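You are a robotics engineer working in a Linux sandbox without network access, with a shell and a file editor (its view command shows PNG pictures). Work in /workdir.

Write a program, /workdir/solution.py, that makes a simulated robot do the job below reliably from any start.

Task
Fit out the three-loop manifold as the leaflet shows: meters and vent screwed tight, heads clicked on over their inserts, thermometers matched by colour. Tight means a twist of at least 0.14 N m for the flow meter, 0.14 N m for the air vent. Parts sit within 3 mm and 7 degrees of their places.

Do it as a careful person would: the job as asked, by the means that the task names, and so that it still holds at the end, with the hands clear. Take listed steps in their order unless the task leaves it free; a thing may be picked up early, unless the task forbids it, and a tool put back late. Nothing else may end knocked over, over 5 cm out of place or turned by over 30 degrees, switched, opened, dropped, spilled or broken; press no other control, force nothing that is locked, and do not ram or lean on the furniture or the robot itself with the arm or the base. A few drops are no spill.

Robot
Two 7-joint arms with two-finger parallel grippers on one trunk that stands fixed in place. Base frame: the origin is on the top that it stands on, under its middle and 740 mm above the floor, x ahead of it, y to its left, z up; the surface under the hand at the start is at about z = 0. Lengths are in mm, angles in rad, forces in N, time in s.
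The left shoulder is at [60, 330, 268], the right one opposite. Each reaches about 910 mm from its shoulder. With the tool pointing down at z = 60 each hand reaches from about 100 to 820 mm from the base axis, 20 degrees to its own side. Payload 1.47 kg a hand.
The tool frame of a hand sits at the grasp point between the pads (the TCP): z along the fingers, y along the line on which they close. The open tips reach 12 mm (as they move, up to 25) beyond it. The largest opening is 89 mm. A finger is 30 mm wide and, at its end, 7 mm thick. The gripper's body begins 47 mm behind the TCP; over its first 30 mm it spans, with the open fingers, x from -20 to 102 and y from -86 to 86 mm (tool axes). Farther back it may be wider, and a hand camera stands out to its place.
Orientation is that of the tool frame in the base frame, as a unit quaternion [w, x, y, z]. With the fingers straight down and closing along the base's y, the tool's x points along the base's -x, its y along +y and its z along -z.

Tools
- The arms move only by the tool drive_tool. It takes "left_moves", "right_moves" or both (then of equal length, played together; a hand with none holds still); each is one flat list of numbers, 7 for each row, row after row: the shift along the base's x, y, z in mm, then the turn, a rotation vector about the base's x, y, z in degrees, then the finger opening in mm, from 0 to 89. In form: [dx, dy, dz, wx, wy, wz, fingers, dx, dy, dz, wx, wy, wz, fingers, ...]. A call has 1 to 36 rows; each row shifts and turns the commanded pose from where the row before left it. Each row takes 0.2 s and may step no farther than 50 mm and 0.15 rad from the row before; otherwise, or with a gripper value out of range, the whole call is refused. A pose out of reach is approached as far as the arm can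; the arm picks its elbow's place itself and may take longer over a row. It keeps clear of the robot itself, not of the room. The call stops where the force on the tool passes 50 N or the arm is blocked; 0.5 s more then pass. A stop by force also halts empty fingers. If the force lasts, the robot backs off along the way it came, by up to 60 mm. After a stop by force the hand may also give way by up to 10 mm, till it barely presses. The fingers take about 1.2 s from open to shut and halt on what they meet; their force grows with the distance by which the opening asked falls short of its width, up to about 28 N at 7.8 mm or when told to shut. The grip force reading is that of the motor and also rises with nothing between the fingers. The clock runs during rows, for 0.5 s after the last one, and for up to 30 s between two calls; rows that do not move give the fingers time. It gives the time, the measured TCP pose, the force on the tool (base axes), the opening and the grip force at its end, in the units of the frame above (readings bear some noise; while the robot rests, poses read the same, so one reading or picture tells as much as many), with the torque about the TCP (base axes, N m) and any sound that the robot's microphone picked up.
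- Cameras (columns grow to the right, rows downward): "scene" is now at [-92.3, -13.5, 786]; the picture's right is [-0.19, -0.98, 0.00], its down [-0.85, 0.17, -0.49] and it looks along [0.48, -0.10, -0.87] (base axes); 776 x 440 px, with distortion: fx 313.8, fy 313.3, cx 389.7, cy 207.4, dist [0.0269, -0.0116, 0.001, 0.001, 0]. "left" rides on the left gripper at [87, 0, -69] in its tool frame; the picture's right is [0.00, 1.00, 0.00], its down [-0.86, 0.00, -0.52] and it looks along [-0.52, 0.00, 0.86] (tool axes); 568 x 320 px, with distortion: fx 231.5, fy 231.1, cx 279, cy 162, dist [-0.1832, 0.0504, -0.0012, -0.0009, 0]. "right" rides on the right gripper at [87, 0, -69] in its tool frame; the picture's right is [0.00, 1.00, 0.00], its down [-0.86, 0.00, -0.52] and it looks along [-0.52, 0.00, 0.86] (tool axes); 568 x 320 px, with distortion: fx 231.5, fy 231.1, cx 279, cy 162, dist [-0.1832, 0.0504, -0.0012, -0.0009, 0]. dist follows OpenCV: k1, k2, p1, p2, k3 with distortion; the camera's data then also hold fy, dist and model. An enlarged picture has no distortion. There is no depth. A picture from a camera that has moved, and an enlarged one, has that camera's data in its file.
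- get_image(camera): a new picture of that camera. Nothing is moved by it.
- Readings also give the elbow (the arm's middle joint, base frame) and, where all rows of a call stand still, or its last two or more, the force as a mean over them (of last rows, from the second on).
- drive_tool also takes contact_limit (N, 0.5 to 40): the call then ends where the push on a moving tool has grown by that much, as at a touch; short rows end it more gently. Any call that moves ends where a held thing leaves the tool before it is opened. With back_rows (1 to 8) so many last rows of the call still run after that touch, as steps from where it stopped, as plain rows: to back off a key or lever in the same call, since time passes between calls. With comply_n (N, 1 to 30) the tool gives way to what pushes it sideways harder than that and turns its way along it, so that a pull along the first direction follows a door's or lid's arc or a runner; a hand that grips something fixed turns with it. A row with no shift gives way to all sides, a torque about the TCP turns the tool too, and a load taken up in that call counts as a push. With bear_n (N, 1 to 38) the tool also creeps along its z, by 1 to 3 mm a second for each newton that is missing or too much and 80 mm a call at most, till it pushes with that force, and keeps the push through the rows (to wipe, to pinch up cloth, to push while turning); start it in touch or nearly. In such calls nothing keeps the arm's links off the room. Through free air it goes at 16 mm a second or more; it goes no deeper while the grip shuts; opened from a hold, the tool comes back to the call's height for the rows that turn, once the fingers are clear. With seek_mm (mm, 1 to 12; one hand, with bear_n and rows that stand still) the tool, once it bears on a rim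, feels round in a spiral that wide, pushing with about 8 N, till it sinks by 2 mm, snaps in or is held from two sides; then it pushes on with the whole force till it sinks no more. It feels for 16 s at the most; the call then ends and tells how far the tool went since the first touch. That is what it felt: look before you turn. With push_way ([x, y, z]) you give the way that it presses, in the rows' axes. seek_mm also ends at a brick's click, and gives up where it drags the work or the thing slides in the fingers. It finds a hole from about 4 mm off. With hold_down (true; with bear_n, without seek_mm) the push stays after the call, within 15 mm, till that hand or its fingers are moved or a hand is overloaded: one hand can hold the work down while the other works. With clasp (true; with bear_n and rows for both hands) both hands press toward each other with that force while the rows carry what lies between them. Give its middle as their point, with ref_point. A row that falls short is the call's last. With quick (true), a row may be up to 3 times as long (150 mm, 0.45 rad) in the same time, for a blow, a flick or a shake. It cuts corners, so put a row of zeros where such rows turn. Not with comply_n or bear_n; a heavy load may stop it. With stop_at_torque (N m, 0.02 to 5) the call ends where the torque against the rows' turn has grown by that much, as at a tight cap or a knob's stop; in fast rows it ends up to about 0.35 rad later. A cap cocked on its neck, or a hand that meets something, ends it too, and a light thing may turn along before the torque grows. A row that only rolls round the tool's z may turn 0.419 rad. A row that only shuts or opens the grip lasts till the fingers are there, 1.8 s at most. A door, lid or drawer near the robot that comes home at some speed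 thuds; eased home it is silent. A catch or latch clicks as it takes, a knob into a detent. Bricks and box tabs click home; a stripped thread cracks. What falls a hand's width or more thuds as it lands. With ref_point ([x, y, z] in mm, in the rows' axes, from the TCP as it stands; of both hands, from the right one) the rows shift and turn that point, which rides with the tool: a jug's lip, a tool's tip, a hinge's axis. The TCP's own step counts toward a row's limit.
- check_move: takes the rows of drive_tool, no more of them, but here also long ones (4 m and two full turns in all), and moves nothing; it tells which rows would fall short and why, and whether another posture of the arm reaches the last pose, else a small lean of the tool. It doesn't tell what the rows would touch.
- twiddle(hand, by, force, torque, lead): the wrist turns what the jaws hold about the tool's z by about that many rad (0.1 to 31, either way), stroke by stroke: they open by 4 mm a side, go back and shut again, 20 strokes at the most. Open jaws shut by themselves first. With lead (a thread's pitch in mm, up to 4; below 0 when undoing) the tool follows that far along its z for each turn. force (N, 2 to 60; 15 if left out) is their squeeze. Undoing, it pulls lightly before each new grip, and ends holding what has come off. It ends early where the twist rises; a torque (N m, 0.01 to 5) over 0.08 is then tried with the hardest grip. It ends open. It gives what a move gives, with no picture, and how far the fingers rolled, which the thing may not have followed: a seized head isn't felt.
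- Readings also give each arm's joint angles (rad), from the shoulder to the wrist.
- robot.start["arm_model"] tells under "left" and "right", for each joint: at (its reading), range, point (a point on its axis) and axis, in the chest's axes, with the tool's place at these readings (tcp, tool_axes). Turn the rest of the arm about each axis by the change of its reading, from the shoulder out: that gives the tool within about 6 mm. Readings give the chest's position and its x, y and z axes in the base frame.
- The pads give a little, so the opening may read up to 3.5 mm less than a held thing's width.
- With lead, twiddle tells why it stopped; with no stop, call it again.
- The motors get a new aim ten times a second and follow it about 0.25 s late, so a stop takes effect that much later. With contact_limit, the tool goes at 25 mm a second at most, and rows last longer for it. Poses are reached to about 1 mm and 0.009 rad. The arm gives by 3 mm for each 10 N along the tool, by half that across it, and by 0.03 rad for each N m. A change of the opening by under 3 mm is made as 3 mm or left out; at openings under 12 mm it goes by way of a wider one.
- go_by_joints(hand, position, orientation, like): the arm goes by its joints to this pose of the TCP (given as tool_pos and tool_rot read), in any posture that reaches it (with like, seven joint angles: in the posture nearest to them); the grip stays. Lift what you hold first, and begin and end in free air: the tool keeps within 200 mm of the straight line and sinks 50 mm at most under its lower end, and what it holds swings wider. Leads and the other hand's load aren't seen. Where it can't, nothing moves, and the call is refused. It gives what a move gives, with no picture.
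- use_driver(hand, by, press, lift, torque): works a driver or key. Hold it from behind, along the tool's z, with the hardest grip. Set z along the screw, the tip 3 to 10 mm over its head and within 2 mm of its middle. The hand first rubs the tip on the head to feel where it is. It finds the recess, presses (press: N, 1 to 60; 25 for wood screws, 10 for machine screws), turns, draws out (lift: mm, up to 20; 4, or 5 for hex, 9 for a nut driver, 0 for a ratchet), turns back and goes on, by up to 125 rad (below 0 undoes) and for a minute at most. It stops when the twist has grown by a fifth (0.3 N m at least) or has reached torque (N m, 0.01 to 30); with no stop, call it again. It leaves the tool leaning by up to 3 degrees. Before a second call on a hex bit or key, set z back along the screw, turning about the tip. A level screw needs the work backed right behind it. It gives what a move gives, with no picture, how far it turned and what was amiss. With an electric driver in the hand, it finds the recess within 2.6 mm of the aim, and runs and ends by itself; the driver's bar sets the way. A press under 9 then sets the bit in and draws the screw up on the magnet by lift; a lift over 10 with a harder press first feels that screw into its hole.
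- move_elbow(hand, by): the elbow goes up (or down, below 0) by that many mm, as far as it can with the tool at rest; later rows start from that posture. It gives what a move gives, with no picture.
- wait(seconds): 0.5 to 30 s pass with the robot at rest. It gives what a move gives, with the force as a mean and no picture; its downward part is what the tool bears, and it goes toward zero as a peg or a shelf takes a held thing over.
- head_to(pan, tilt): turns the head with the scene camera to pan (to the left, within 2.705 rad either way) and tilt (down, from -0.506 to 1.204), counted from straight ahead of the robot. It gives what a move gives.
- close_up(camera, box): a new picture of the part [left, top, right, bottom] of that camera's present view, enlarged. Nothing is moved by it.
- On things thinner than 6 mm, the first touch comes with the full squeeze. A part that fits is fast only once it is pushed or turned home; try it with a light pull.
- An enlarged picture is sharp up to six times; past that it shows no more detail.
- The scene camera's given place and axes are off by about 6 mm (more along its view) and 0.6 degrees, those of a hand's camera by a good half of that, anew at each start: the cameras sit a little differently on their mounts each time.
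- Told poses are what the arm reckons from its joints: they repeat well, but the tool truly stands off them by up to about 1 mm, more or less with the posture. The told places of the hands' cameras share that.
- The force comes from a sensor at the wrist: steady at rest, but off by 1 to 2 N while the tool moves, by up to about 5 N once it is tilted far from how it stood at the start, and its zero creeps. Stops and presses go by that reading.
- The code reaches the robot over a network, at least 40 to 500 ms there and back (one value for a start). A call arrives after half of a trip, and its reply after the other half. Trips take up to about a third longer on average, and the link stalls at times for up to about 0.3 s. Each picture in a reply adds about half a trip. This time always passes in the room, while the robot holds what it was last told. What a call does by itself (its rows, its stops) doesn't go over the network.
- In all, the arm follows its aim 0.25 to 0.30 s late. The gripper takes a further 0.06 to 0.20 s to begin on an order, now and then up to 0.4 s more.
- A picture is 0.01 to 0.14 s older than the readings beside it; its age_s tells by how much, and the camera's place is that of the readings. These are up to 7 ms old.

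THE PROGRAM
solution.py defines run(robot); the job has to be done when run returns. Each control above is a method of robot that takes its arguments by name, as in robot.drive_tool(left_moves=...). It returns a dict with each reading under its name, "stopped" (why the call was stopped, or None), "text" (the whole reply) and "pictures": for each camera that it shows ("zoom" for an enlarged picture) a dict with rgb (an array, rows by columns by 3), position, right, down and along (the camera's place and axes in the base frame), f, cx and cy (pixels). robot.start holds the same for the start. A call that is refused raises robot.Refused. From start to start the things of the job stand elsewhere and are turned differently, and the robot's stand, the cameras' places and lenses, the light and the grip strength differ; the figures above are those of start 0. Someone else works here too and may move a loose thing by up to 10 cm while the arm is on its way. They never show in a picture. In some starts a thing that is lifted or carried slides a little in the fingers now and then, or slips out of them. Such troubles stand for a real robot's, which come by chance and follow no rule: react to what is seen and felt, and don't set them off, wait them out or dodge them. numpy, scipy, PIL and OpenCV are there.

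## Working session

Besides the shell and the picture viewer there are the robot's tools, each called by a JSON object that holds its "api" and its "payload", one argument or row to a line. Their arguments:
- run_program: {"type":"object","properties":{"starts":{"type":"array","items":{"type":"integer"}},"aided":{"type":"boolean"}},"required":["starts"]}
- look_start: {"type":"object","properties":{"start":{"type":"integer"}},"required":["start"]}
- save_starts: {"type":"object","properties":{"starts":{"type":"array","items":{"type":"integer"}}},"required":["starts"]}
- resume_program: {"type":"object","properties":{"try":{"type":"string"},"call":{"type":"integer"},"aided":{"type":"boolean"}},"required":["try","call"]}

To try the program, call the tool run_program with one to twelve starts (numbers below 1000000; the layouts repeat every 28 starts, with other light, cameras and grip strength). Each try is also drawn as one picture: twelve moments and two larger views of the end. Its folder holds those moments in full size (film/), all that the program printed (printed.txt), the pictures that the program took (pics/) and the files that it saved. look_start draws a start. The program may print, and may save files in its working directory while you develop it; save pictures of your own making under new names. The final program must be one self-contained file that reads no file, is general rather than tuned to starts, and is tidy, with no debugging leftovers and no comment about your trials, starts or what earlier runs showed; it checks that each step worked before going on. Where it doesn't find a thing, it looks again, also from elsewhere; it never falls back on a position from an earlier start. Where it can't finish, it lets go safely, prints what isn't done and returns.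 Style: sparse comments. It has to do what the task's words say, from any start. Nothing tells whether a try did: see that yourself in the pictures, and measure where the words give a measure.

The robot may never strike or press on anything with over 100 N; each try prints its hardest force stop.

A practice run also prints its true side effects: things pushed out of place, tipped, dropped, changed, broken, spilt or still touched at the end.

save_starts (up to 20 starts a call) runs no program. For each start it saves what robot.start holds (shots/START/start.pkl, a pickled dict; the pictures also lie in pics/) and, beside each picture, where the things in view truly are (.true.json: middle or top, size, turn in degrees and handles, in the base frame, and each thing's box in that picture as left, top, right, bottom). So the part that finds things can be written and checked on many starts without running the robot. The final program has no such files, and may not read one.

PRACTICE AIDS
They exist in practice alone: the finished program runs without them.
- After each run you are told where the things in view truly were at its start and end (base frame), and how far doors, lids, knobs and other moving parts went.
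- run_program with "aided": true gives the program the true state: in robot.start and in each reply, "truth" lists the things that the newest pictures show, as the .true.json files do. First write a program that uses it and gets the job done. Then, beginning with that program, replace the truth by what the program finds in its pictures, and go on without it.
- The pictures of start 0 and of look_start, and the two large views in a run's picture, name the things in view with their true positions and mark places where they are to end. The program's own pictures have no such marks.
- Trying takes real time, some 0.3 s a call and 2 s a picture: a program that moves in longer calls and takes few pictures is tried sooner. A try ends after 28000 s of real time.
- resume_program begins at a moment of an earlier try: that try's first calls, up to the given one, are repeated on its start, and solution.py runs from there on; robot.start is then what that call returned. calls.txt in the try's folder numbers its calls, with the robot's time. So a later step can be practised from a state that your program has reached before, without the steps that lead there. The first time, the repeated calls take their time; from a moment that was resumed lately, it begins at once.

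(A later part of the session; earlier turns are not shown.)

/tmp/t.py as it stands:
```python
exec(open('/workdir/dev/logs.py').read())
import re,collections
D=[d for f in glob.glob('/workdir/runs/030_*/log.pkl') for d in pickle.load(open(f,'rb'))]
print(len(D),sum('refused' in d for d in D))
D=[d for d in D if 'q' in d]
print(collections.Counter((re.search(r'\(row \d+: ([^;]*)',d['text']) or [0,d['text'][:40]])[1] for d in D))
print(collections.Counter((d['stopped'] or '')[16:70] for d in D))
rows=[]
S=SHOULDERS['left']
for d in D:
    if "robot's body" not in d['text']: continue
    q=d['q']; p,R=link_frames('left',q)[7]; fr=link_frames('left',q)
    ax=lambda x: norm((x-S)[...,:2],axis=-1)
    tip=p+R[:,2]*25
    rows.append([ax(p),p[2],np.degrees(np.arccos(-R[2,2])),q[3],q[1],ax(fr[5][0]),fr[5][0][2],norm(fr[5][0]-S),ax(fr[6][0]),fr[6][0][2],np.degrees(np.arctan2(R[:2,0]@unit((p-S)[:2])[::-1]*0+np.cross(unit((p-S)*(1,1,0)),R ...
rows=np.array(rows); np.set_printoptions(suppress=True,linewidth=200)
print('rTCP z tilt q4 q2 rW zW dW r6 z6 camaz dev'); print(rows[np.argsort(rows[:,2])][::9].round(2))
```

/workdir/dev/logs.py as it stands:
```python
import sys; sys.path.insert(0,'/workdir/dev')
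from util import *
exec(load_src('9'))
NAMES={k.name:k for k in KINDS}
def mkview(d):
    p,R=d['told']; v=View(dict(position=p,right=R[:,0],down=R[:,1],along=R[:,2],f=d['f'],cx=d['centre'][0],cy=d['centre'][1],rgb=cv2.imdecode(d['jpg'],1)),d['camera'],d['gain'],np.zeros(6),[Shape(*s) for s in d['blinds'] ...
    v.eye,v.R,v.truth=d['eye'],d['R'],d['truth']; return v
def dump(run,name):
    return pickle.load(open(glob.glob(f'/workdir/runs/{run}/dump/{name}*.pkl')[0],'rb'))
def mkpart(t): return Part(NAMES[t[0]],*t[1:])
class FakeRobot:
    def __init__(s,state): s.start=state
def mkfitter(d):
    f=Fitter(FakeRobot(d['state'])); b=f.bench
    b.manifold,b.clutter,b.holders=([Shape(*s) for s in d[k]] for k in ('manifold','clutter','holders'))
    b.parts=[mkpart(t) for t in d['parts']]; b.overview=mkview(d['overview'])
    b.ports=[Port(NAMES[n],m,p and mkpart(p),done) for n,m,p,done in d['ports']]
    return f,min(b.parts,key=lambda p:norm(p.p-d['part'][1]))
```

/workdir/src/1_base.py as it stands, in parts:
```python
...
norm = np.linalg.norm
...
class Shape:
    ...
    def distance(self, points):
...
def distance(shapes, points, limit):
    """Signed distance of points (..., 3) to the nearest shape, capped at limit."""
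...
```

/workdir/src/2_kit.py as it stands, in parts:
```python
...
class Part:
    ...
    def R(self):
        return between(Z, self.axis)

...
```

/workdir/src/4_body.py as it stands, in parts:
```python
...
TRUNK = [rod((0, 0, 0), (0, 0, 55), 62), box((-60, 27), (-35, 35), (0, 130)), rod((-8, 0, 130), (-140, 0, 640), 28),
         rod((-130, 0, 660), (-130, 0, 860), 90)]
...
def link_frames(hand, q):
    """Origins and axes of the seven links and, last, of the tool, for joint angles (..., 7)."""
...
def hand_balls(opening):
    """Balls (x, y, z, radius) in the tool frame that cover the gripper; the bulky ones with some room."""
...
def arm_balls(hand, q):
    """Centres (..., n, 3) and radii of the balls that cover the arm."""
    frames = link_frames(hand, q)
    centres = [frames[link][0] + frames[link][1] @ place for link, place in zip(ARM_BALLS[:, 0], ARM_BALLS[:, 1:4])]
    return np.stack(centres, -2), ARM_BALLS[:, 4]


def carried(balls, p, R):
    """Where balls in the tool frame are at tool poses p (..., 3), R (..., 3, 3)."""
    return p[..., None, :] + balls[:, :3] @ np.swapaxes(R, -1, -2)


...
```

```bash
cd /workdir && cat >> /tmp/t.py <<'E'
print()
res=[]
for d in D:
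    if "robot's body" not in d['text']: continue
    q=d['q']; p,R=link_frames('left',q)[7]
    b=hand_balls(35); c=carried(b,p,R); r=norm((c-S)[:,:2],axis=1)-b[:,3]
    C,rr=arm_balls('left',q)
    n=len(b)-24
    k=r[:n].argmin(); j=n+r[n:].argmin()
    res.append([q[3],r[k],c[k,2],b[k,2],r[j],c[j,2],b[j,0],b[j,2],np.degrees(np.arccos(-R[2,2])),*(distance(TRUNK,C,300)-rr)[[6,7,8,9]]])
res=np.array(res); m=res[:,0]<3.13
print('q4 finger r, z, ballz | body r z x z| tilt | armclear')
x=res[m]; print(len(x)); print(x[np.argsort(x[:,1])][np.r_[0:len(x):12,-12:0]].round(1))
print('folded'); x=res[~m]; print(np.percentile(x,[0,10,50,90,100],axis=0).round(1))
E
python3 /tmp/t.py | tail -46
```

```text
 [ 101.26  109.76   55.24    2.74   -0.16  255.38  312.91  259.29  219.66  195.17   83.21    0.02]
 [  99.31  109.71   58.11    2.7    -0.08  267.55  304.5   270.03  225.63  188.85   58.09    0.03]
 [ 103.5    69.53   59.96    2.78    0.04  245.38  258.55  245.57  205.33  144.51    0.07    0.06]
 [ 103.09   34.86   60.72    2.61    0.76  290.55  212.41  295.82  231.95  108.13 -174.31    0.02]]

q4 finger r, z, ballz | body r z x z| tilt | armclear
243
[[   3.1   55.1  126.8  -46.1   79.   134.6  -11.   -60.    34.3  -13.3   -4.7   76.5   58.1]
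 [   3.1   58.2  135.5  -46.1   83.4  139.9  -11.   -60.    21.5   -8.1  -17.9   65.    52.7]
 [   2.9   60.9  174.1  -46.1   83.5  164.8  -11.   -60.    52.1   35.9   49.8  117.4   87.5]
 [   3.    61.7  176.3  -46.1   84.8  180.6  -11.   -60.    23.4   22.3    5.6   74.2   59.1]
 [   3.1   62.5  130.8  -46.1   80.4  138.3   11.   -60.    23.8   -9.   -18.8   66.2   52.7]
 [   2.7   63.9   69.2   23.8  109.3  124.3   11.   -60.    59.2   91.5  108.   164.   128.1]
 [   3.    64.4  142.7  -46.1   86.5  138.4  -11.   -60.    37.4   13.7   26.9  104.1   80.9]
 [   2.8   65.1  114.    23.8  112.4  172.3  -11.   -60.    49.2   74.9   91.   151.7  119.9]
 [   2.9   65.5  107.1   23.8   93.9  181.1  -11.   -60.    36.5   38.3   41.8  112.7   89. ]
 [   3.1   66.2   57.9   23.8   88.1  177.1  -42.  -100.    28.2   -3.5   -6.3   77.4   60.1]
 [   2.7   66.7   83.2   23.8  119.2  133.4   11.   -60.    61.6  111.   127.4  180.2  142.5]
 [   3.    67.3   82.7   23.8   83.1  194.6  -42.  -100.    44.5   24.3   27.4   94.2   67.9]
 [   2.7   68.   118.8   23.8  121.7  170.   -11.   -60.    56.4   88.8  108.5  167.4  131.8]
 [   2.7   68.9  122.8   23.8  120.1  200.1   95.   -83.    60.    98.2  119.   174.   137. ]
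 [   3.    69.4   62.5   23.8   85.6  118.1  -11.   -60.    45.3   18.    34.   105.4   78.9]
 [   2.8   71.1   70.1   23.8  125.8  117.9  -11.   -60.    52.7   78.4   97.3  160.   126.3]
 [   3.    73.1   62.2   23.8   96.1  170.7  -42.  -100.    33.     7.8   15.4   94.5   73.7]
 [   2.9   83.7   55.    23.8   52.7  190.3   95.   -83.    34.6   44.6   54.1  108.9   87.6]
 [   2.9  102.7   95.    23.8   51.5  224.1   95.   -83.    24.2   39.8   46.7   93.7   78.2]
 [   3.1  125.3  163.8  -46.1   60.9  198.6   95.   -83.     8.5    8.3  -12.3   51.2   44.5]
 [   3.1  156.1   85.7   23.8   58.4  198.    95.   -83.     6.1   -4.1   -8.5   57.6   54.1]
 [   3.   129.9   48.1   23.8   55.7  172.9   95.   -83.    17.2    1.5    6.1   79.7   72. ]
 [   3.1  132.4   11.8   23.8   53.7  134.9   95.   -83.    14.1  -23.    -9.7   65.9   61.9]
 [   3.1  135.    13.2   23.8   57.   134.    95.   -83.    11.   -22.6   -8.7   66.1   63. ]
 [   3.1  137.8   49.    23.8   54.4  168.8   95.   -83.    10.4  -10.9   -7.2   65.4   62.5]
 [   3.1  137.8   12.8   23.8   53.   133.    95.   -83.    10.9  -25.4  -11.7   64.9   61.9]
 [   3.1  139.9   86.8   23.8   61.2  205.    95.   -83.     8.9    7.8  -10.5   62.    56.2]
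 [   3.1  140.    14.3   23.8   54.1  132.5   95.   -83.     9.2  -23.5   -9.9   62.7   60.7]
 [   3.1  149.6   86.9   23.8   61.1  198.6   95.   -83.     3.9    0.6   -7.4   57.8   53.8]
 [   3.1  155.3  145.4  -36.7   62.1  195.2   95.   -83.     2.5   -5.8  -15.8   51.1   48.8]
 [   3.1  156.1   85.7   23.8   58.4  198.    95.   -83.     6.1   -4.1   -8.5   57.6   54.1]
 [   3.1  157.2   86.7   23.8   56.7  196.8   95.   -83.     2.4   -2.1  -10.1   54.6   51.3]
 [   3.1  171.3   11.6   23.8   76.   126.1   95.   -83.     6.5  -24.4  -11.4   74.8   76.1]]
folded
[[   3.1   52.7    8.   -46.1   53.2   95.5  -42.  -135.     0.8  -35.3  -32.8    5.8   -5.6]
 [   3.1   58.4   15.8  -46.1   60.9   99.4  -42.  -100.     4.2  -34.1  -29.9   22.7   14.3]
 [   3.2   76.4   87.9  -46.1   78.8  136.5    0.   -80.    13.9  -26.6  -20.8   43.4   37.9]
 [   3.2  122.8  160.7   23.8  109.   193.2   95.   -60.    21.8   -1.1  -17.5   62.4   54.7]
 [   3.2  170.   175.3   23.8  131.9  246.1   95.   -60.    31.6   14.8  -13.8   71.9   66.6]]
```

```bash
cd /workdir; sed -n 575,603p runs/025_start2/log.txt | grep -v TRAVEL | cut -c1-220; echo; sed -n 440,482p runs/025_start4/log.txt | grep -v TRAVEL | cut -c1-250
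```

```text
1704.3 #732 HOLD actuator head sup [0.49, 0.26, 0.49, 0.49, 0.18, 0.19, 0.28] n 191 dfoot [0.0, 0.0, 0.0] dang 0.0 before err [0.7, -0.2, 0.4] Ttilt 0 after err [0.7, -0.2, 0.4] Ttilt 0 tilt 0.7 hold_732_52
1704.3 #732 HOVER right [244.0, 40.0, 108.0] tilt 0
1718.5 #738     drive r [0.0, -0.1, -38.0, -0.0, 0.2, -0.0] {'contact_limit': 5} -> [243.7, 39.6, 140.0] gap 39.3 F [0.2, -0.6, -1.9] 
1718.5 #739 HOLD actuator head sup [0.48, 0.27, 0.48, 0.48, 0.28, 0.28, 0.37] n 190 dfoot [1.1, -1.7, 1.2] dang 1.6 before err [-0.3, 0.6, -0.5] Ttilt 1 after err [0.5, -0.4, 0.6] Ttilt 1 tilt 1.6 hold_739_53
1718.5 #739 ENTER [243.9, 39.7, 77.5]
1720.3 #740     drive r [-0.4, 0.9, -5.1, 1.3, 0.9, 0.0]  -> [243.5, 40.4, 135.0] gap 39.3 F [0.2, -0.6, -1.7] 
1724.3 #741     drive r [0.0, 0.0, -31.5, 0.0, 0.0, 0.0] {'contact_limit': 3} -> [243.8, 40.3, 110.0] gap 39.3 F [0.7, -0.5, -1.4] ['stopped in row 16 (right hand): the force on the tool changed by as much as was asked; 
1726.0 #742     drive r [0.0, 0.0, -9.0, 0.0, 0.0, 0.0] {'contact_limit': 7, 'comply_n': 1.5} -> [244.0, 40.2, 107.8] gap 39.3 F [0.6, -0.6, -1.3] ['stopped in row 5 (right hand): the force on the tool changed by as much
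1726.0 #742 LET_GO foot [244.6, 39.5, 72.4]
1727.6 #743     drive r [0.0, 0.0, 0.0, 0.0, 0.0, 0.0]  -> [244.0, 40.3, 107.8] gap 47.9 F [-0.1, -0.7, -0.9] 
1731.2 #744     drive r [0.0, 0.0, 70.2, 0.0, 0.0, 0.0] {'contact_limit': 15} -> [243.8, 40.4, 178.2] gap 47.9 F [-0.2, -0.5, -1.0] 
1731.2 #744 FASTEN actuator head
1731.2 #744 HOVER right [244.0, 40.0, 142.0] tilt 0
1736.2 #748     drive r [0.0, 0.0, 0.0, 0.0, 0.0, 0.0]  -> [243.7, 39.8, 212.9] gap 0.0 F [0.0, -0.6, -0.6] 
1736.2 #748 FEEL tilt 0
1739.0 #749     drive r [0.2, -0.1, -47.2, 0.1, 0.1, 0.0] {'contact_limit': 4} -> [244.3, 40.0, 165.2] gap 0.0 F [-0.3, -0.5, -0.7] 
1742.5 #750     drive r [-0.4, -0.3, -29.0, 0.0, 0.0, 0.0] {'contact_limit': 2.5} -> [244.5, 40.3, 150.3] gap 0.0 F [0.1, -0.4, -1.0] ['stopped in row 13 (right hand): the force on the tool changed by as much as was aske
1742.5 #750   = feel 8.1
1753.4 #760     drive r [-0.2, -0.5, -2.0, 0.0, 0.0, 0.0]  -> [247.2, 43.6, 143.8] gap 0.0 F [0.0, -0.3, -0.8] ['heard: snap', 'stopped in row 1 (right hand): the force on the tool passed its limit at 50 N (the readings 
1753.4 #760 PRESS r 34 11.1 snap Fz [3, 6, 7, 10, 12, 15, 17, 20, 23, 0] lat 1.9 drift 4.4 sunk 6.5 gap 0.0
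1753.4 #760 FEEL tilt 1
1754.9 #761     drive r [0.0, 0.0, 21.9, 0.0, 0.0, 0.0]  -> [246.7, 43.0, 165.6] gap 0.0 F [0.4, -0.5, -1.1] 
1756.0 #762     drive r [-2.8, -3.3, 0.1, -0.7, 0.3, -0.0] {'contact_limit': 4} -> [244.4, 39.9, 166.0] gap 0.0 F [0.3, -0.3, -1.3] 
1760.1 #763     drive r [-0.5, -0.2, -29.8, 0.0, 0.0, 0.0] {'contact_limit': 2.5} -> [243.7, 39.9, 144.1] gap 0.0 F [0.6, -1.0, -0.1] ['stopped in row 17 (right hand): the force on the tool changed by as much as was aske
1760.1 #763   = feel 1.9
1777.5 #779 PRESS r 43 4.9  Fz [3, 7, 11, 14, 16, 20, 23, 26, 27, 29, 33, 36, 39, 41, 45, 0] lat 6.1 drift 3.3 sunk 1.3 gap 0.0
1777.5 #779 FEEL tilt 0

1200.8 #536        actuator head [336.0, -564.0, 27.0] tilt 1 sc 0.57 n1 rest1 err [0.7, -0.9, 0.1] Ttilt 0
1200.8 #536 PLAN actuator head 1552 cost 2.5 1.2s 
1200.8 #536 TAKE actuator head [365.0, -650.0, 20.0] tilt 90 sc 0.67 n2 rest1 err [0.9, -0.5, 0.3] Ttilt 90 arm right cost 2.5 w 40 firm True open 54.0 at [364.8, -649.5, 35.0] tilt 37 set [231.6, -122.9, 99.1] tilt 53
1200.8 #536 HOVER right [365.0, -650.0, 35.0] tilt 37
1213.5 #544     drive r [0.0, 0.0, 0.0, 0.0, 0.0, 0.0]  -> [365.0, -649.5, 113.0] gap 53.5 F [0.7, 0.4, 0.4] 
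1213.5 #545 LAST actuator head [364.0, -649.0, 20.0] tilt 91 sc 0.55 n0 rest1 err [-0.2, -0.4, 0.3] Ttilt 90 shift [-1.1, 0.1, 0.0] last_545_38
1214.6 #546     drive r [-0.3, -0.2, 0.4, -0.0, 0.1, 0.3]  -> [365.3, -649.5, 114.1] gap 53.5 F [0.6, 0.7, 0.3] 
1220.6 #547     drive r [-0.6, -0.2, -79.1, 0.0, 0.0, 0.0] {'contact_limit': 4} -> [365.6, -649.9, 35.1] gap 53.5 F [0.1, 0.5, -0.2] 
1222.6 #548     drive r [0.0, 0.0, 0.0, 0.0, 0.0, 0.0]  -> [364.8, -650.2, 35.0] gap 39.6 F [0.7, 0.7, 0.3] 
1224.9 #549     drive r [-0.0, -0.0, 78.1, 0.0, 0.0, 0.0] {'contact_limit': 15} -> [366.0, -651.9, 68.2] gap 0.0 F [0.0, 0.3, 7.4] ['stopped in row 3 (right hand): the held thing left the tool; the commanded pose is now the measured one']
1224.9 #549 !! take the right hand was stopped on its way up
1224.9 #549 !! fetch the right hand was stopped on its way up
1224.9 #549 RECOVER 
1227.5 #551     drive r [0.1, 0.2, 44.9, 0.0, 0.0, 0.0] {'contact_limit': 15} -> [365.0, -651.0, 78.8] gap 0.0 F [0.2, 0.7, 0.2] ['stopped in row 2 (right hand): the held thing left the tool; the commanded pose is now the measured one']
1227.5 #551 FETCH actuator head 1
1235.8 #556     drive r [0.0, 0.0, 0.0, 0.0, 0.0, 0.0]  -> [161.1, -523.6, 216.3] gap 88.8 F [0.4, 0.4, 0.5] 
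1239.1 #560 FIND 2 [123.0, -524.0, 20.0] 0.1s find_560_39
1239.1 #560        actuator head [122.0, -524.0, 20.0] tilt 90 sc 0.68 n2 rest1 err [0.2, -1.3, 0.3] Ttilt 90
1239.1 #560 PLAN actuator head 1552 cost 1.7 2.4s 
1239.1 #560 TAKE actuator head [122.0, -524.0, 20.0] tilt 90 sc 0.68 n2 rest1 err [0.2, -1.3, 0.3] Ttilt 90 arm right cost 1.7 w 40 firm True open 54.0 at [141.0, -528.5, 30.6] tilt 62 set [254.6, -130.3, 118.3] tilt 28
1239.1 #560 HOVER right [141.0, -528.0, 31.0] tilt 62
1251.9 #566     drive r [0.0, 0.0, 0.0, 0.0, 0.0, 0.0]  -> [140.7, -527.8, 110.2] gap 54.0 F [0.4, 0.6, 0.7] 
1251.9 #567 LAST actuator head [123.0, -524.0, 20.0] tilt 89 sc 0.58 n0 rest1 err [0.7, -1.1, 0.4] Ttilt 90 shift [0.5, 0.2, 0.1] last_567_40
1253.0 #568     drive r [0.3, -0.5, -0.3, -0.4, -0.2, 0.0]  -> [141.3, -529.0, 110.2] gap 54.0 F [0.7, 0.7, 0.4] 
1259.0 #569     drive r [-0.3, 0.7, -79.6, 0.0, 0.0, 0.0] {'contact_limit': 4} -> [140.7, -529.6, 32.0] gap 54.0 F [0.6, 0.0, 0.5] 
1261.0 #570     drive r [0.0, 0.0, 0.0, 0.0, 0.0, 0.0]  -> [140.7, -529.5, 32.1] gap 39.6 F [0.4, -0.1, 0.8] 
1264.8 #571     drive r [0.1, 0.3, 78.2, 0.0, 0.0, 0.0] {'contact_limit': 15} -> [141.0, -529.0, 110.1] gap 39.6 F [0.2, 0.1, -0.4] 
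1264.8 #571 SET_IN [244.4, -130.3, 77.5]
1264.8 #572 HOLD actuator head sup [0.43, 0.41, 0.41, 0.42, 0.18, 0.41, 0.44] n 219 dfoot [0.0, 0.0, 0.0] dang 0.0 before err [1.2, -0.8, 0.4] Ttilt 90 after err [1.2, -0.8, 0.4] Ttilt 90 tilt 89.9 hold_572_41
1264.8 #572 HOVER right [255.0, -130.0, 118.0] tilt 28
1267.3 #574     drive r [53.8, -93.2, 104.5, -0.0, -0.0, 0.0]  -> [194.6, -622.1, 215.1] gap 19.2 F [0.0, 0.6, 0.8] ['heard: thud', 'stopped in row 4 (right hand): the held thing left the tool; the commanded pose is now the measured one']
1267.3 #574 !! travel right the right arm did not get there: stopped in row 4 (right hand): the held thing left the tool; the commanded pose is now the measured one from [0.307, 0.55, -1.208, 2.012, -0.22, 1.733, 2.353] to [0.64, -0.27, -0.056, 2.432
1267.3 #574 !! hover the right arm did not get there: stopped in row 4 (right hand): the held thing left the tool; the commanded pose is now the measured one
1268.9 #575 !! set_in it slipped out of the fingers
1268.9 #575 !! fetch it slipped out of the fingers
1268.9 #575 RECOVER 
1268.9 #575 FETCH actuator head 2
1275.5 #579     drive r [0.0, 0.0, 0.0, 0.0, 0.0, 0.0]  -> [367.7, -542.2, 223.0] gap 88.8 F [0.1, 0.4, 0.4] 
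```

```bash
cd /workdir && sed -n 556,650p runs/025_start3/log.txt | grep -v "TRAVEL\|0.0, 0.0, 0.0, 0.0, 0.0, 0.0" | cut -c1-235 | awk '!/!! (hover|fetch|set_in|put_down)/' | head -60
```

```text
1625.6 #652 HOLD actuator head sup [0.57, 0.57, 0.57, 0.57, 0.53, 0.57, 0.57] n 164 dfoot [0.0, 0.0, 0.0] dang 0.0 before err [0.1, -0.5, 0.0] Ttilt 90 after err [0.1, -0.5, 0.0] Ttilt 90 tilt 89.7 hold_652_50
1625.6 #652 HOVER right [191.0, -234.0, 118.0] tilt 45
1625.6 #652 !! travel right the right arm has no free way from [1.098, 0.911, -1.534, 2.731, 0.394, 0.344, 1.161] to [1.168, -0.537, 0.091, 2.729, -0.367, 1.626, -0.492] [191.0, -234.0, 188.0]
1625.6 #653 HOLD actuator head sup [0.57, 0.56, 0.57, 0.57, 0.53, 0.57, 0.57] n 164 dfoot [0.0, 0.0, 0.0] dang 0.0 before err [0.1, -0.5, 0.0] Ttilt 90 after err [0.1, -0.5, 0.0] Ttilt 90 tilt 89.7 hold_653_51
1625.6 #653 HOVER right [205.0, -245.0, 118.0] tilt 45
1625.6 #653 !! travel right the right arm has no free way from [1.098, 0.911, -1.534, 2.731, 0.394, 0.344, 1.161] to [0.457, -0.327, -0.193, 2.549, 0.149, 1.671, 0.255] [205.0, -245.0, 188.0]
1625.6 #654 HOLD actuator head sup [0.57, 0.53, 0.57, 0.57, 0.53, 0.57, 0.57] n 164 dfoot [0.0, 0.0, 0.0] dang 0.0 before err [0.1, -0.5, 0.0] Ttilt 90 after err [0.1, -0.5, 0.0] Ttilt 90 tilt 89.7 hold_654_52
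1625.6 #654 HOVER right [197.0, -234.0, 118.0] tilt 45
1625.6 #654 !! travel right the right arm has no free way from [1.098, 0.911, -1.534, 2.731, 0.394, 0.344, 1.161] to [0.892, -0.358, 0.078, 2.582, -0.222, 1.665, -0.289] [197.0, -234.0, 188.0]
1625.6 #655 HOLD actuator head sup [0.56, 0.53, 0.56, 0.56, 0.53, 0.57, 0.57] n 164 dfoot [0.0, 0.0, 0.0] dang 0.0 before err [0.1, -0.5, 0.0] Ttilt 90 after err [0.1, -0.5, 0.0] Ttilt 90 tilt 89.7 hold_655_53
1625.6 #655 RECOVER 
1625.6 #655 PUT_DOWN 
1625.6 #656 HOLD actuator head sup [0.57, 0.53, 0.57, 0.57, 0.53, 0.57, 0.57] n 164 dfoot [0.0, 0.0, 0.0] dang 0.0 before err [0.1, -0.5, 0.0] Ttilt 90 after err [0.1, -0.5, 0.0] Ttilt 90 tilt 89.7 hold_656_54
1625.6 #656 HOVER right [100.0, -661.0, 46.0] tilt 45
1625.6 #656 !! travel right the right arm has no free way from [1.098, 0.911, -1.534, 2.731, 0.394, 0.344, 1.161] to [-1.465, 0.343, -0.03, 1.965, 0.062, 1.617, 0.051] [100.0, -661.0, 125.0]
1625.6 #657 HOLD actuator head sup [0.56, 0.56, 0.57, 0.57, 0.53, 0.57, 0.57] n 164 dfoot [0.0, 0.0, 0.0] dang 0.0 before err [0.1, -0.5, 0.0] Ttilt 90 after err [0.1, -0.5, 0.0] Ttilt 90 tilt 89.7 hold_657_55
1625.6 #657 HOVER right [108.0, -658.0, 46.0] tilt 45
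1625.6 #657 !! travel right the right arm has no free way from [1.098, 0.911, -1.534, 2.731, 0.394, 0.344, 1.161] to [-1.085, 0.272, -0.132, 2.082, -0.271, 1.524, -0.323] [108.0, -658.0, 125.0]
1625.6 #658 HOLD actuator head sup [0.56, 0.52, 0.57, 0.56, 0.53, 0.57, 0.57] n 164 dfoot [0.0, 0.0, 0.0] dang 0.0 before err [0.1, -0.5, 0.0] Ttilt 90 after err [0.1, -0.5, 0.0] Ttilt 90 tilt 89.7 hold_658_56
1625.6 #658 HOVER right [233.0, -658.0, 46.0] tilt 45
1625.6 #658 !! travel right the right arm has no free way from [1.098, 0.911, -1.534, 2.731, 0.394, 0.344, 1.161] to [-0.897, 0.441, -0.104, 1.823, -0.114, 1.65, -0.187] [233.0, -658.0, 125.0]
1625.6 #659 HOLD actuator head sup [0.56, 0.53, 0.57, 0.57, 0.53, 0.57, 0.57] n 164 dfoot [0.0, 0.0, 0.0] dang 0.0 before err [0.1, -0.5, 0.0] Ttilt 90 after err [0.1, -0.5, 0.0] Ttilt 90 tilt 89.7 hold_659_57
1625.6 #659 HOVER right [225.0, -661.0, 46.0] tilt 45
1625.6 #659 !! travel right the right arm has no free way from [1.098, 0.911, -1.534, 2.731, 0.394, 0.344, 1.161] to [-1.203, 0.415, -0.061, 1.862, 0.237, 1.628, 0.221] [225.0, -661.0, 125.0]
1625.6 #660 HOLD actuator head sup [0.56, 0.51, 0.56, 0.57, 0.53, 0.56, 0.57] n 164 dfoot [0.0, 0.0, 0.0] dang 0.0 before err [0.1, -0.5, 0.0] Ttilt 90 after err [0.1, -0.5, 0.0] Ttilt 90 tilt 89.7 hold_660_58
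1625.6 #660 PUT_DOWN 
1625.6 #661 HOLD actuator head sup [0.57, 0.54, 0.57, 0.57, 0.53, 0.57, 0.57] n 164 dfoot [0.0, 0.0, 0.0] dang 0.0 before err [0.1, -0.5, 0.0] Ttilt 90 after err [0.1, -0.5, 0.0] Ttilt 90 tilt 89.7 hold_661_59
1625.6 #661 HOVER right [92.0, -658.0, 46.0] tilt 45
1656.1 #668     drive r [0.8, 1.1, -58.3, 0.1, 0.0, -0.2] {'contact_limit': 5} -> [90.9, -657.5, 67.8] gap 39.8 F [0.8, -1.0, -1.1] 
1659.5 #669     drive r [1.1, -0.5, -42.0, 0.0, 0.0, 0.0] {'contact_limit': 3} -> [92.6, -658.1, 46.5] gap 39.8 F [0.8, -0.6, 0.1] ['stopped in row 13 (right hand): the force on the tool changed by as much as was asked; the commanded p
1659.5 #669 LET_GO foot [100.6, -650.1, 0.7]
1665.2 #671     drive r [0.0, -0.0, 79.6, 0.0, 0.0, 0.0] {'contact_limit': 15} -> [92.6, -657.5, 125.1] gap 48.4 F [0.8, -0.5, -0.6] 
1665.2 #671 FETCH actuator head 1
1678.0 #679 FIND 2 [101.0, -650.0, 28.0] 0.1s find_679_60
1678.0 #679        actuator head [101.0, -648.0, 27.0] tilt 1 sc 0.71 n2 rest1 err [-0.4, 0.8, 0.0] Ttilt 0
1678.0 #679 PLAN actuator head 1552 cost 0.9 0.4s 
1678.0 #679 TAKE actuator head [101.0, -648.0, 27.0] tilt 1 sc 0.71 n2 rest1 err [-0.4, 0.8, 0.0] Ttilt 0 arm right cost 0.9 w 40 firm True open 54.0 at [97.3, -645.3, 45.3] tilt 14 set [196.6, -240.5, 117.2] tilt 15
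1678.0 #679 HOVER right [97.0, -645.0, 45.0] tilt 14
1690.2 #685 LAST actuator head [101.0, -648.0, 27.0] tilt 2 sc 0.52 n0 rest1 err [0.4, 0.7, 0.2] Ttilt 0 shift [0.8, -0.1, 0.2] last_685_61
1692.0 #686     drive r [-0.4, 0.2, -0.3, -0.2, -0.2, -0.1]  -> [96.7, -645.0, 110.9] gap 53.4 F [0.6, -1.2, -0.3] 
1697.3 #687     drive r [0.8, -0.1, -65.6, 0.0, 0.0, 0.0] {'contact_limit': 4} -> [96.6, -644.9, 45.7] gap 53.4 F [0.7, -1.0, -0.2] 
1703.2 #689     drive r [0.1, 0.1, 66.2, 0.0, 0.0, 0.0] {'contact_limit': 15} -> [96.5, -644.7, 111.7] gap 39.8 F [0.7, -1.1, -1.1] 
1703.2 #689 SET_IN [194.2, -244.7, 77.5]
1703.2 #690 HOLD actuator head sup [0.08, 0.07, 0.16, 0.18, 0.22, 0.19, 0.18] n 212 dfoot [0.0, 0.0, 0.0] dang 0.0 before err [-0.3, 0.6, 16.0] Ttilt 0 after err [-0.3, 0.6, 16.0] Ttilt 0 tilt 1.0 hold_690_62
1703.2 #690 HOVER right [197.0, -241.0, 117.0] tilt 15
1719.3 #696     drive r [1.0, 0.5, -37.8, 0.1, 0.0, 0.0] {'contact_limit': 5} -> [196.9, -240.5, 149.1] gap 39.4 F [1.0, -0.8, -0.9] 
1719.3 #697 HOLD actuator head sup [0.09, 0.11, 0.21, 0.22, 0.26, 0.23, 0.23] n 210 dfoot [0.0, 0.0, 0.0] dang 0.0 before err [0.0, 0.4, 16.5] Ttilt 1 after err [0.0, 0.4, 16.5] Ttilt 1 tilt 0.1 hold_697_63
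1719.3 #697 ENTER [194.2, -244.7, 77.5]
1721.3 #698     drive r [0.2, 0.9, -4.0, -0.1, 0.0, 0.0]  -> [197.0, -239.2, 145.2] gap 39.4 F [0.5, -1.2, -1.1] 
1724.0 #699     drive r [0.0, 0.0, -31.5, 0.0, 0.0, 0.0] {'contact_limit': 3} -> [197.5, -238.9, 133.7] gap 39.4 F [0.6, -0.9, -1.2] ['stopped in row 9 (right hand): the force on the tool changed by as much as was asked; the commanded 
1725.6 #700     drive r [0.0, 0.0, -9.0, 0.0, 0.0, 0.0] {'contact_limit': 7, 'comply_n': 1.5} -> [197.5, -238.7, 132.2] gap 39.4 F [0.9, -0.1, -3.0] ['stopped in row 4 (right hand): the force on the tool changed by as much as was asked
1744.5 #702     drive r [0.2, -1.9, 19.5, 0.8, 0.6, -0.0] {'contact_limit': 5} -> [196.9, -238.0, 129.9] gap 39.4 F [0.6, -1.1, 0.1] ['stopped in row 1 (right hand): the force on the tool changed by as much as was asked; the commanded 
1744.5 #703 HOLD actuator head sup [0.1, 0.11, 0.16, 0.18, 0.26, 0.21, 0.22] n 211 dfoot [0.0, 0.0, 0.0] dang 0.0 before err [0.2, 0.6, 16.4] Ttilt 2 after err [0.2, 0.6, 16.4] Ttilt 2 tilt 1.0 hold_703_64
1746.6 #704     drive r [0.2, -1.6, 19.2, 0.8, 0.6, -0.0] {'contact_limit': 5} -> [197.2, -237.5, 130.8] gap 39.4 F [0.6, -1.6, 2.5] ['stopped in row 1 (right hand): the force on the tool changed by as much as was asked; the commanded 
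1746.6 #705 HOLD actuator head sup [0.09, 0.11, 0.16, 0.18, 0.25, 0.21, 0.21] n 210 dfoot [0.0, 0.0, 0.0] dang 0.0 before err [0.2, 1.1, 16.3] Ttilt 2 after err [0.2, 1.1, 16.3] Ttilt 2 tilt 0.8 hold_705_65
1748.7 #706     drive r [-0.1, -2.1, 18.3, 0.8, -0.1, -0.0] {'contact_limit': 5} -> [197.0, -237.7, 132.5] gap 39.4 F [0.8, -1.1, 3.5] ['stopped in row 1 (right hand): the force on the tool changed by as much as was asked; the commande
1748.7 #707 HOLD actuator head sup [0.09, 0.09, 0.09, 0.16, 0.24, 0.21, 0.21] n 210 dfoot [0.0, 0.0, 0.0] dang 0.0 before err [0.1, 0.9, 16.0] Ttilt 2 after err [0.1, 0.9, 16.0] Ttilt 2 tilt 0.9 hold_707_66
1748.7 #707 RECOVER 
1748.7 #707 PUT_DOWN 
1752.6 #708     drive r [-0.4, 0.2, 54.4, 0.0, 0.0, 0.0] {'contact_limit': 15} -> [193.8, -239.4, 181.8] gap 39.4 F [0.7, -1.1, -1.2] 
```

```bash
cd /workdir && ls runs/025_start3/dump | grep plan; sed -n 543,555p runs/025_start3/log.txt | cut -c1-250; grep -h "!! travel" runs/02[45]_start*/log.txt | grep "no free way" | sed 's/.*#[0-9]* //' | awk '{print $3,$12,$13,$14,$15,$16,$17,$18}' | uniq -c | head -20
```

```text
plan_163_10.pkl
plan_234_17.pkl
plan_308_24.pkl
plan_89_3.pkl
1594.1 #637 TAKE actuator head [289.0, -661.0, 20.0] tilt 90 sc 0.63 n2 rest1 err [0.1, -0.2, 0.3] Ttilt 90 arm right cost 1.8 w 40 firm True open 54.0 at [295.4, -643.8, 32.7] tilt 45 set [197.3, -232.9, 117.6] tilt 45
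1594.1 #637 HOVER right [295.0, -644.0, 33.0] tilt 45
1608.8 #643     TRAVEL  r [294.0, -644.0, 112.0] dev 0.04 dt 14.7
1611.0 #645     drive r [0.0, 0.0, 0.0, 0.0, 0.0, 0.0]  -> [294.6, -644.4, 112.4] gap 53.8 F [0.5, -0.9, 0.0] 
1611.0 #646 LAST actuator head [290.0, -660.0, 21.0] tilt 90 sc 0.64 n0 rest1 err [0.6, 1.0, 0.6] Ttilt 90 shift [0.6, 1.2, 0.3] last_646_48
1612.7 #647     drive r [0.9, 0.6, 0.5, 0.2, 0.1, 0.1]  -> [295.4, -643.1, 112.5] gap 53.8 F [0.2, -0.8, -0.2] 
1619.1 #648     drive r [0.1, -0.7, -79.8, 0.0, 0.0, 0.0] {'contact_limit': 4} -> [294.9, -643.6, 31.7] gap 53.8 F [0.2, -0.8, -0.1] 
1621.4 #649     drive r [0.0, 0.0, 0.0, 0.0, 0.0, 0.0]  -> [295.3, -643.5, 31.7] gap 39.8 F [0.2, -0.7, 0.1] 
1625.6 #650     drive r [0.0, -0.0, 80.6, 0.0, 0.0, 0.0] {'contact_limit': 15} -> [295.6, -643.9, 112.4] gap 39.8 F [0.7, -1.0, -1.0] 
1625.6 #650 SET_IN [194.2, -244.7, 77.5]
1625.6 #651 HOLD actuator head sup [0.57, 0.5, 0.57, 0.57, 0.53, 0.57, 0.57] n 164 dfoot [0.0, 0.0, 0.0] dang 0.0 before err [0.1, -0.5, 0.0] Ttilt 90 after err [0.1, -0.5, 0.0] Ttilt 90 tilt 89.7 hold_651_49
1625.6 #651 HOVER right [197.0, -233.0, 118.0] tilt 45
1625.6 #651 !! travel right the right arm has no free way from [1.098, 0.911, -1.534, 2.731, 0.394, 0.344, 1.161] to [0.888, -0.355, 0.082, 2.58, -0.221, 1.664, -0.289] [197.0, -233.0, 188.0]
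     12 left [1.182, 0.539, 0.113, 1.433, -0.063, 1.168, 0.782]
      1 left [-1.379, -0.264, -0.209, 1.937, -0.049, 1.466, -0.003]
      1 left [0.012, -0.56, 0.279, 2.374, -0.401, 1.386, 1.758]
      3 left [1.536, 0.03, -0.079, 2.325, 0.005, 0.789, 1.278]
      8 right [1.098, 0.911, -1.534, 2.731, 0.394, 0.344, 1.161]
      3 left [-1.567, -0.262, -0.047, 1.941, -0.01, 1.461, -0.038]
      1 right [-1.536, -0.265, -0.072, 1.941, -0.021, 1.459, -0.033]
      1 right [-1.412, -0.264, -0.176, 1.937, -0.044, 1.463, -0.005]
      1 right [-1.41, -0.265, -0.178, 1.939, -0.049, 1.463, -0.007]
      1 right [-1.405, -0.265, -0.183, 1.939, -0.047, 1.463, -0.007]
      1 right [-1.408, -0.265, -0.182, 1.937, -0.047, 1.466, -0.007]
      1 left [1.155, 0.387, 0.11, 1.641, 0.019, 0.967, -0.368]
```

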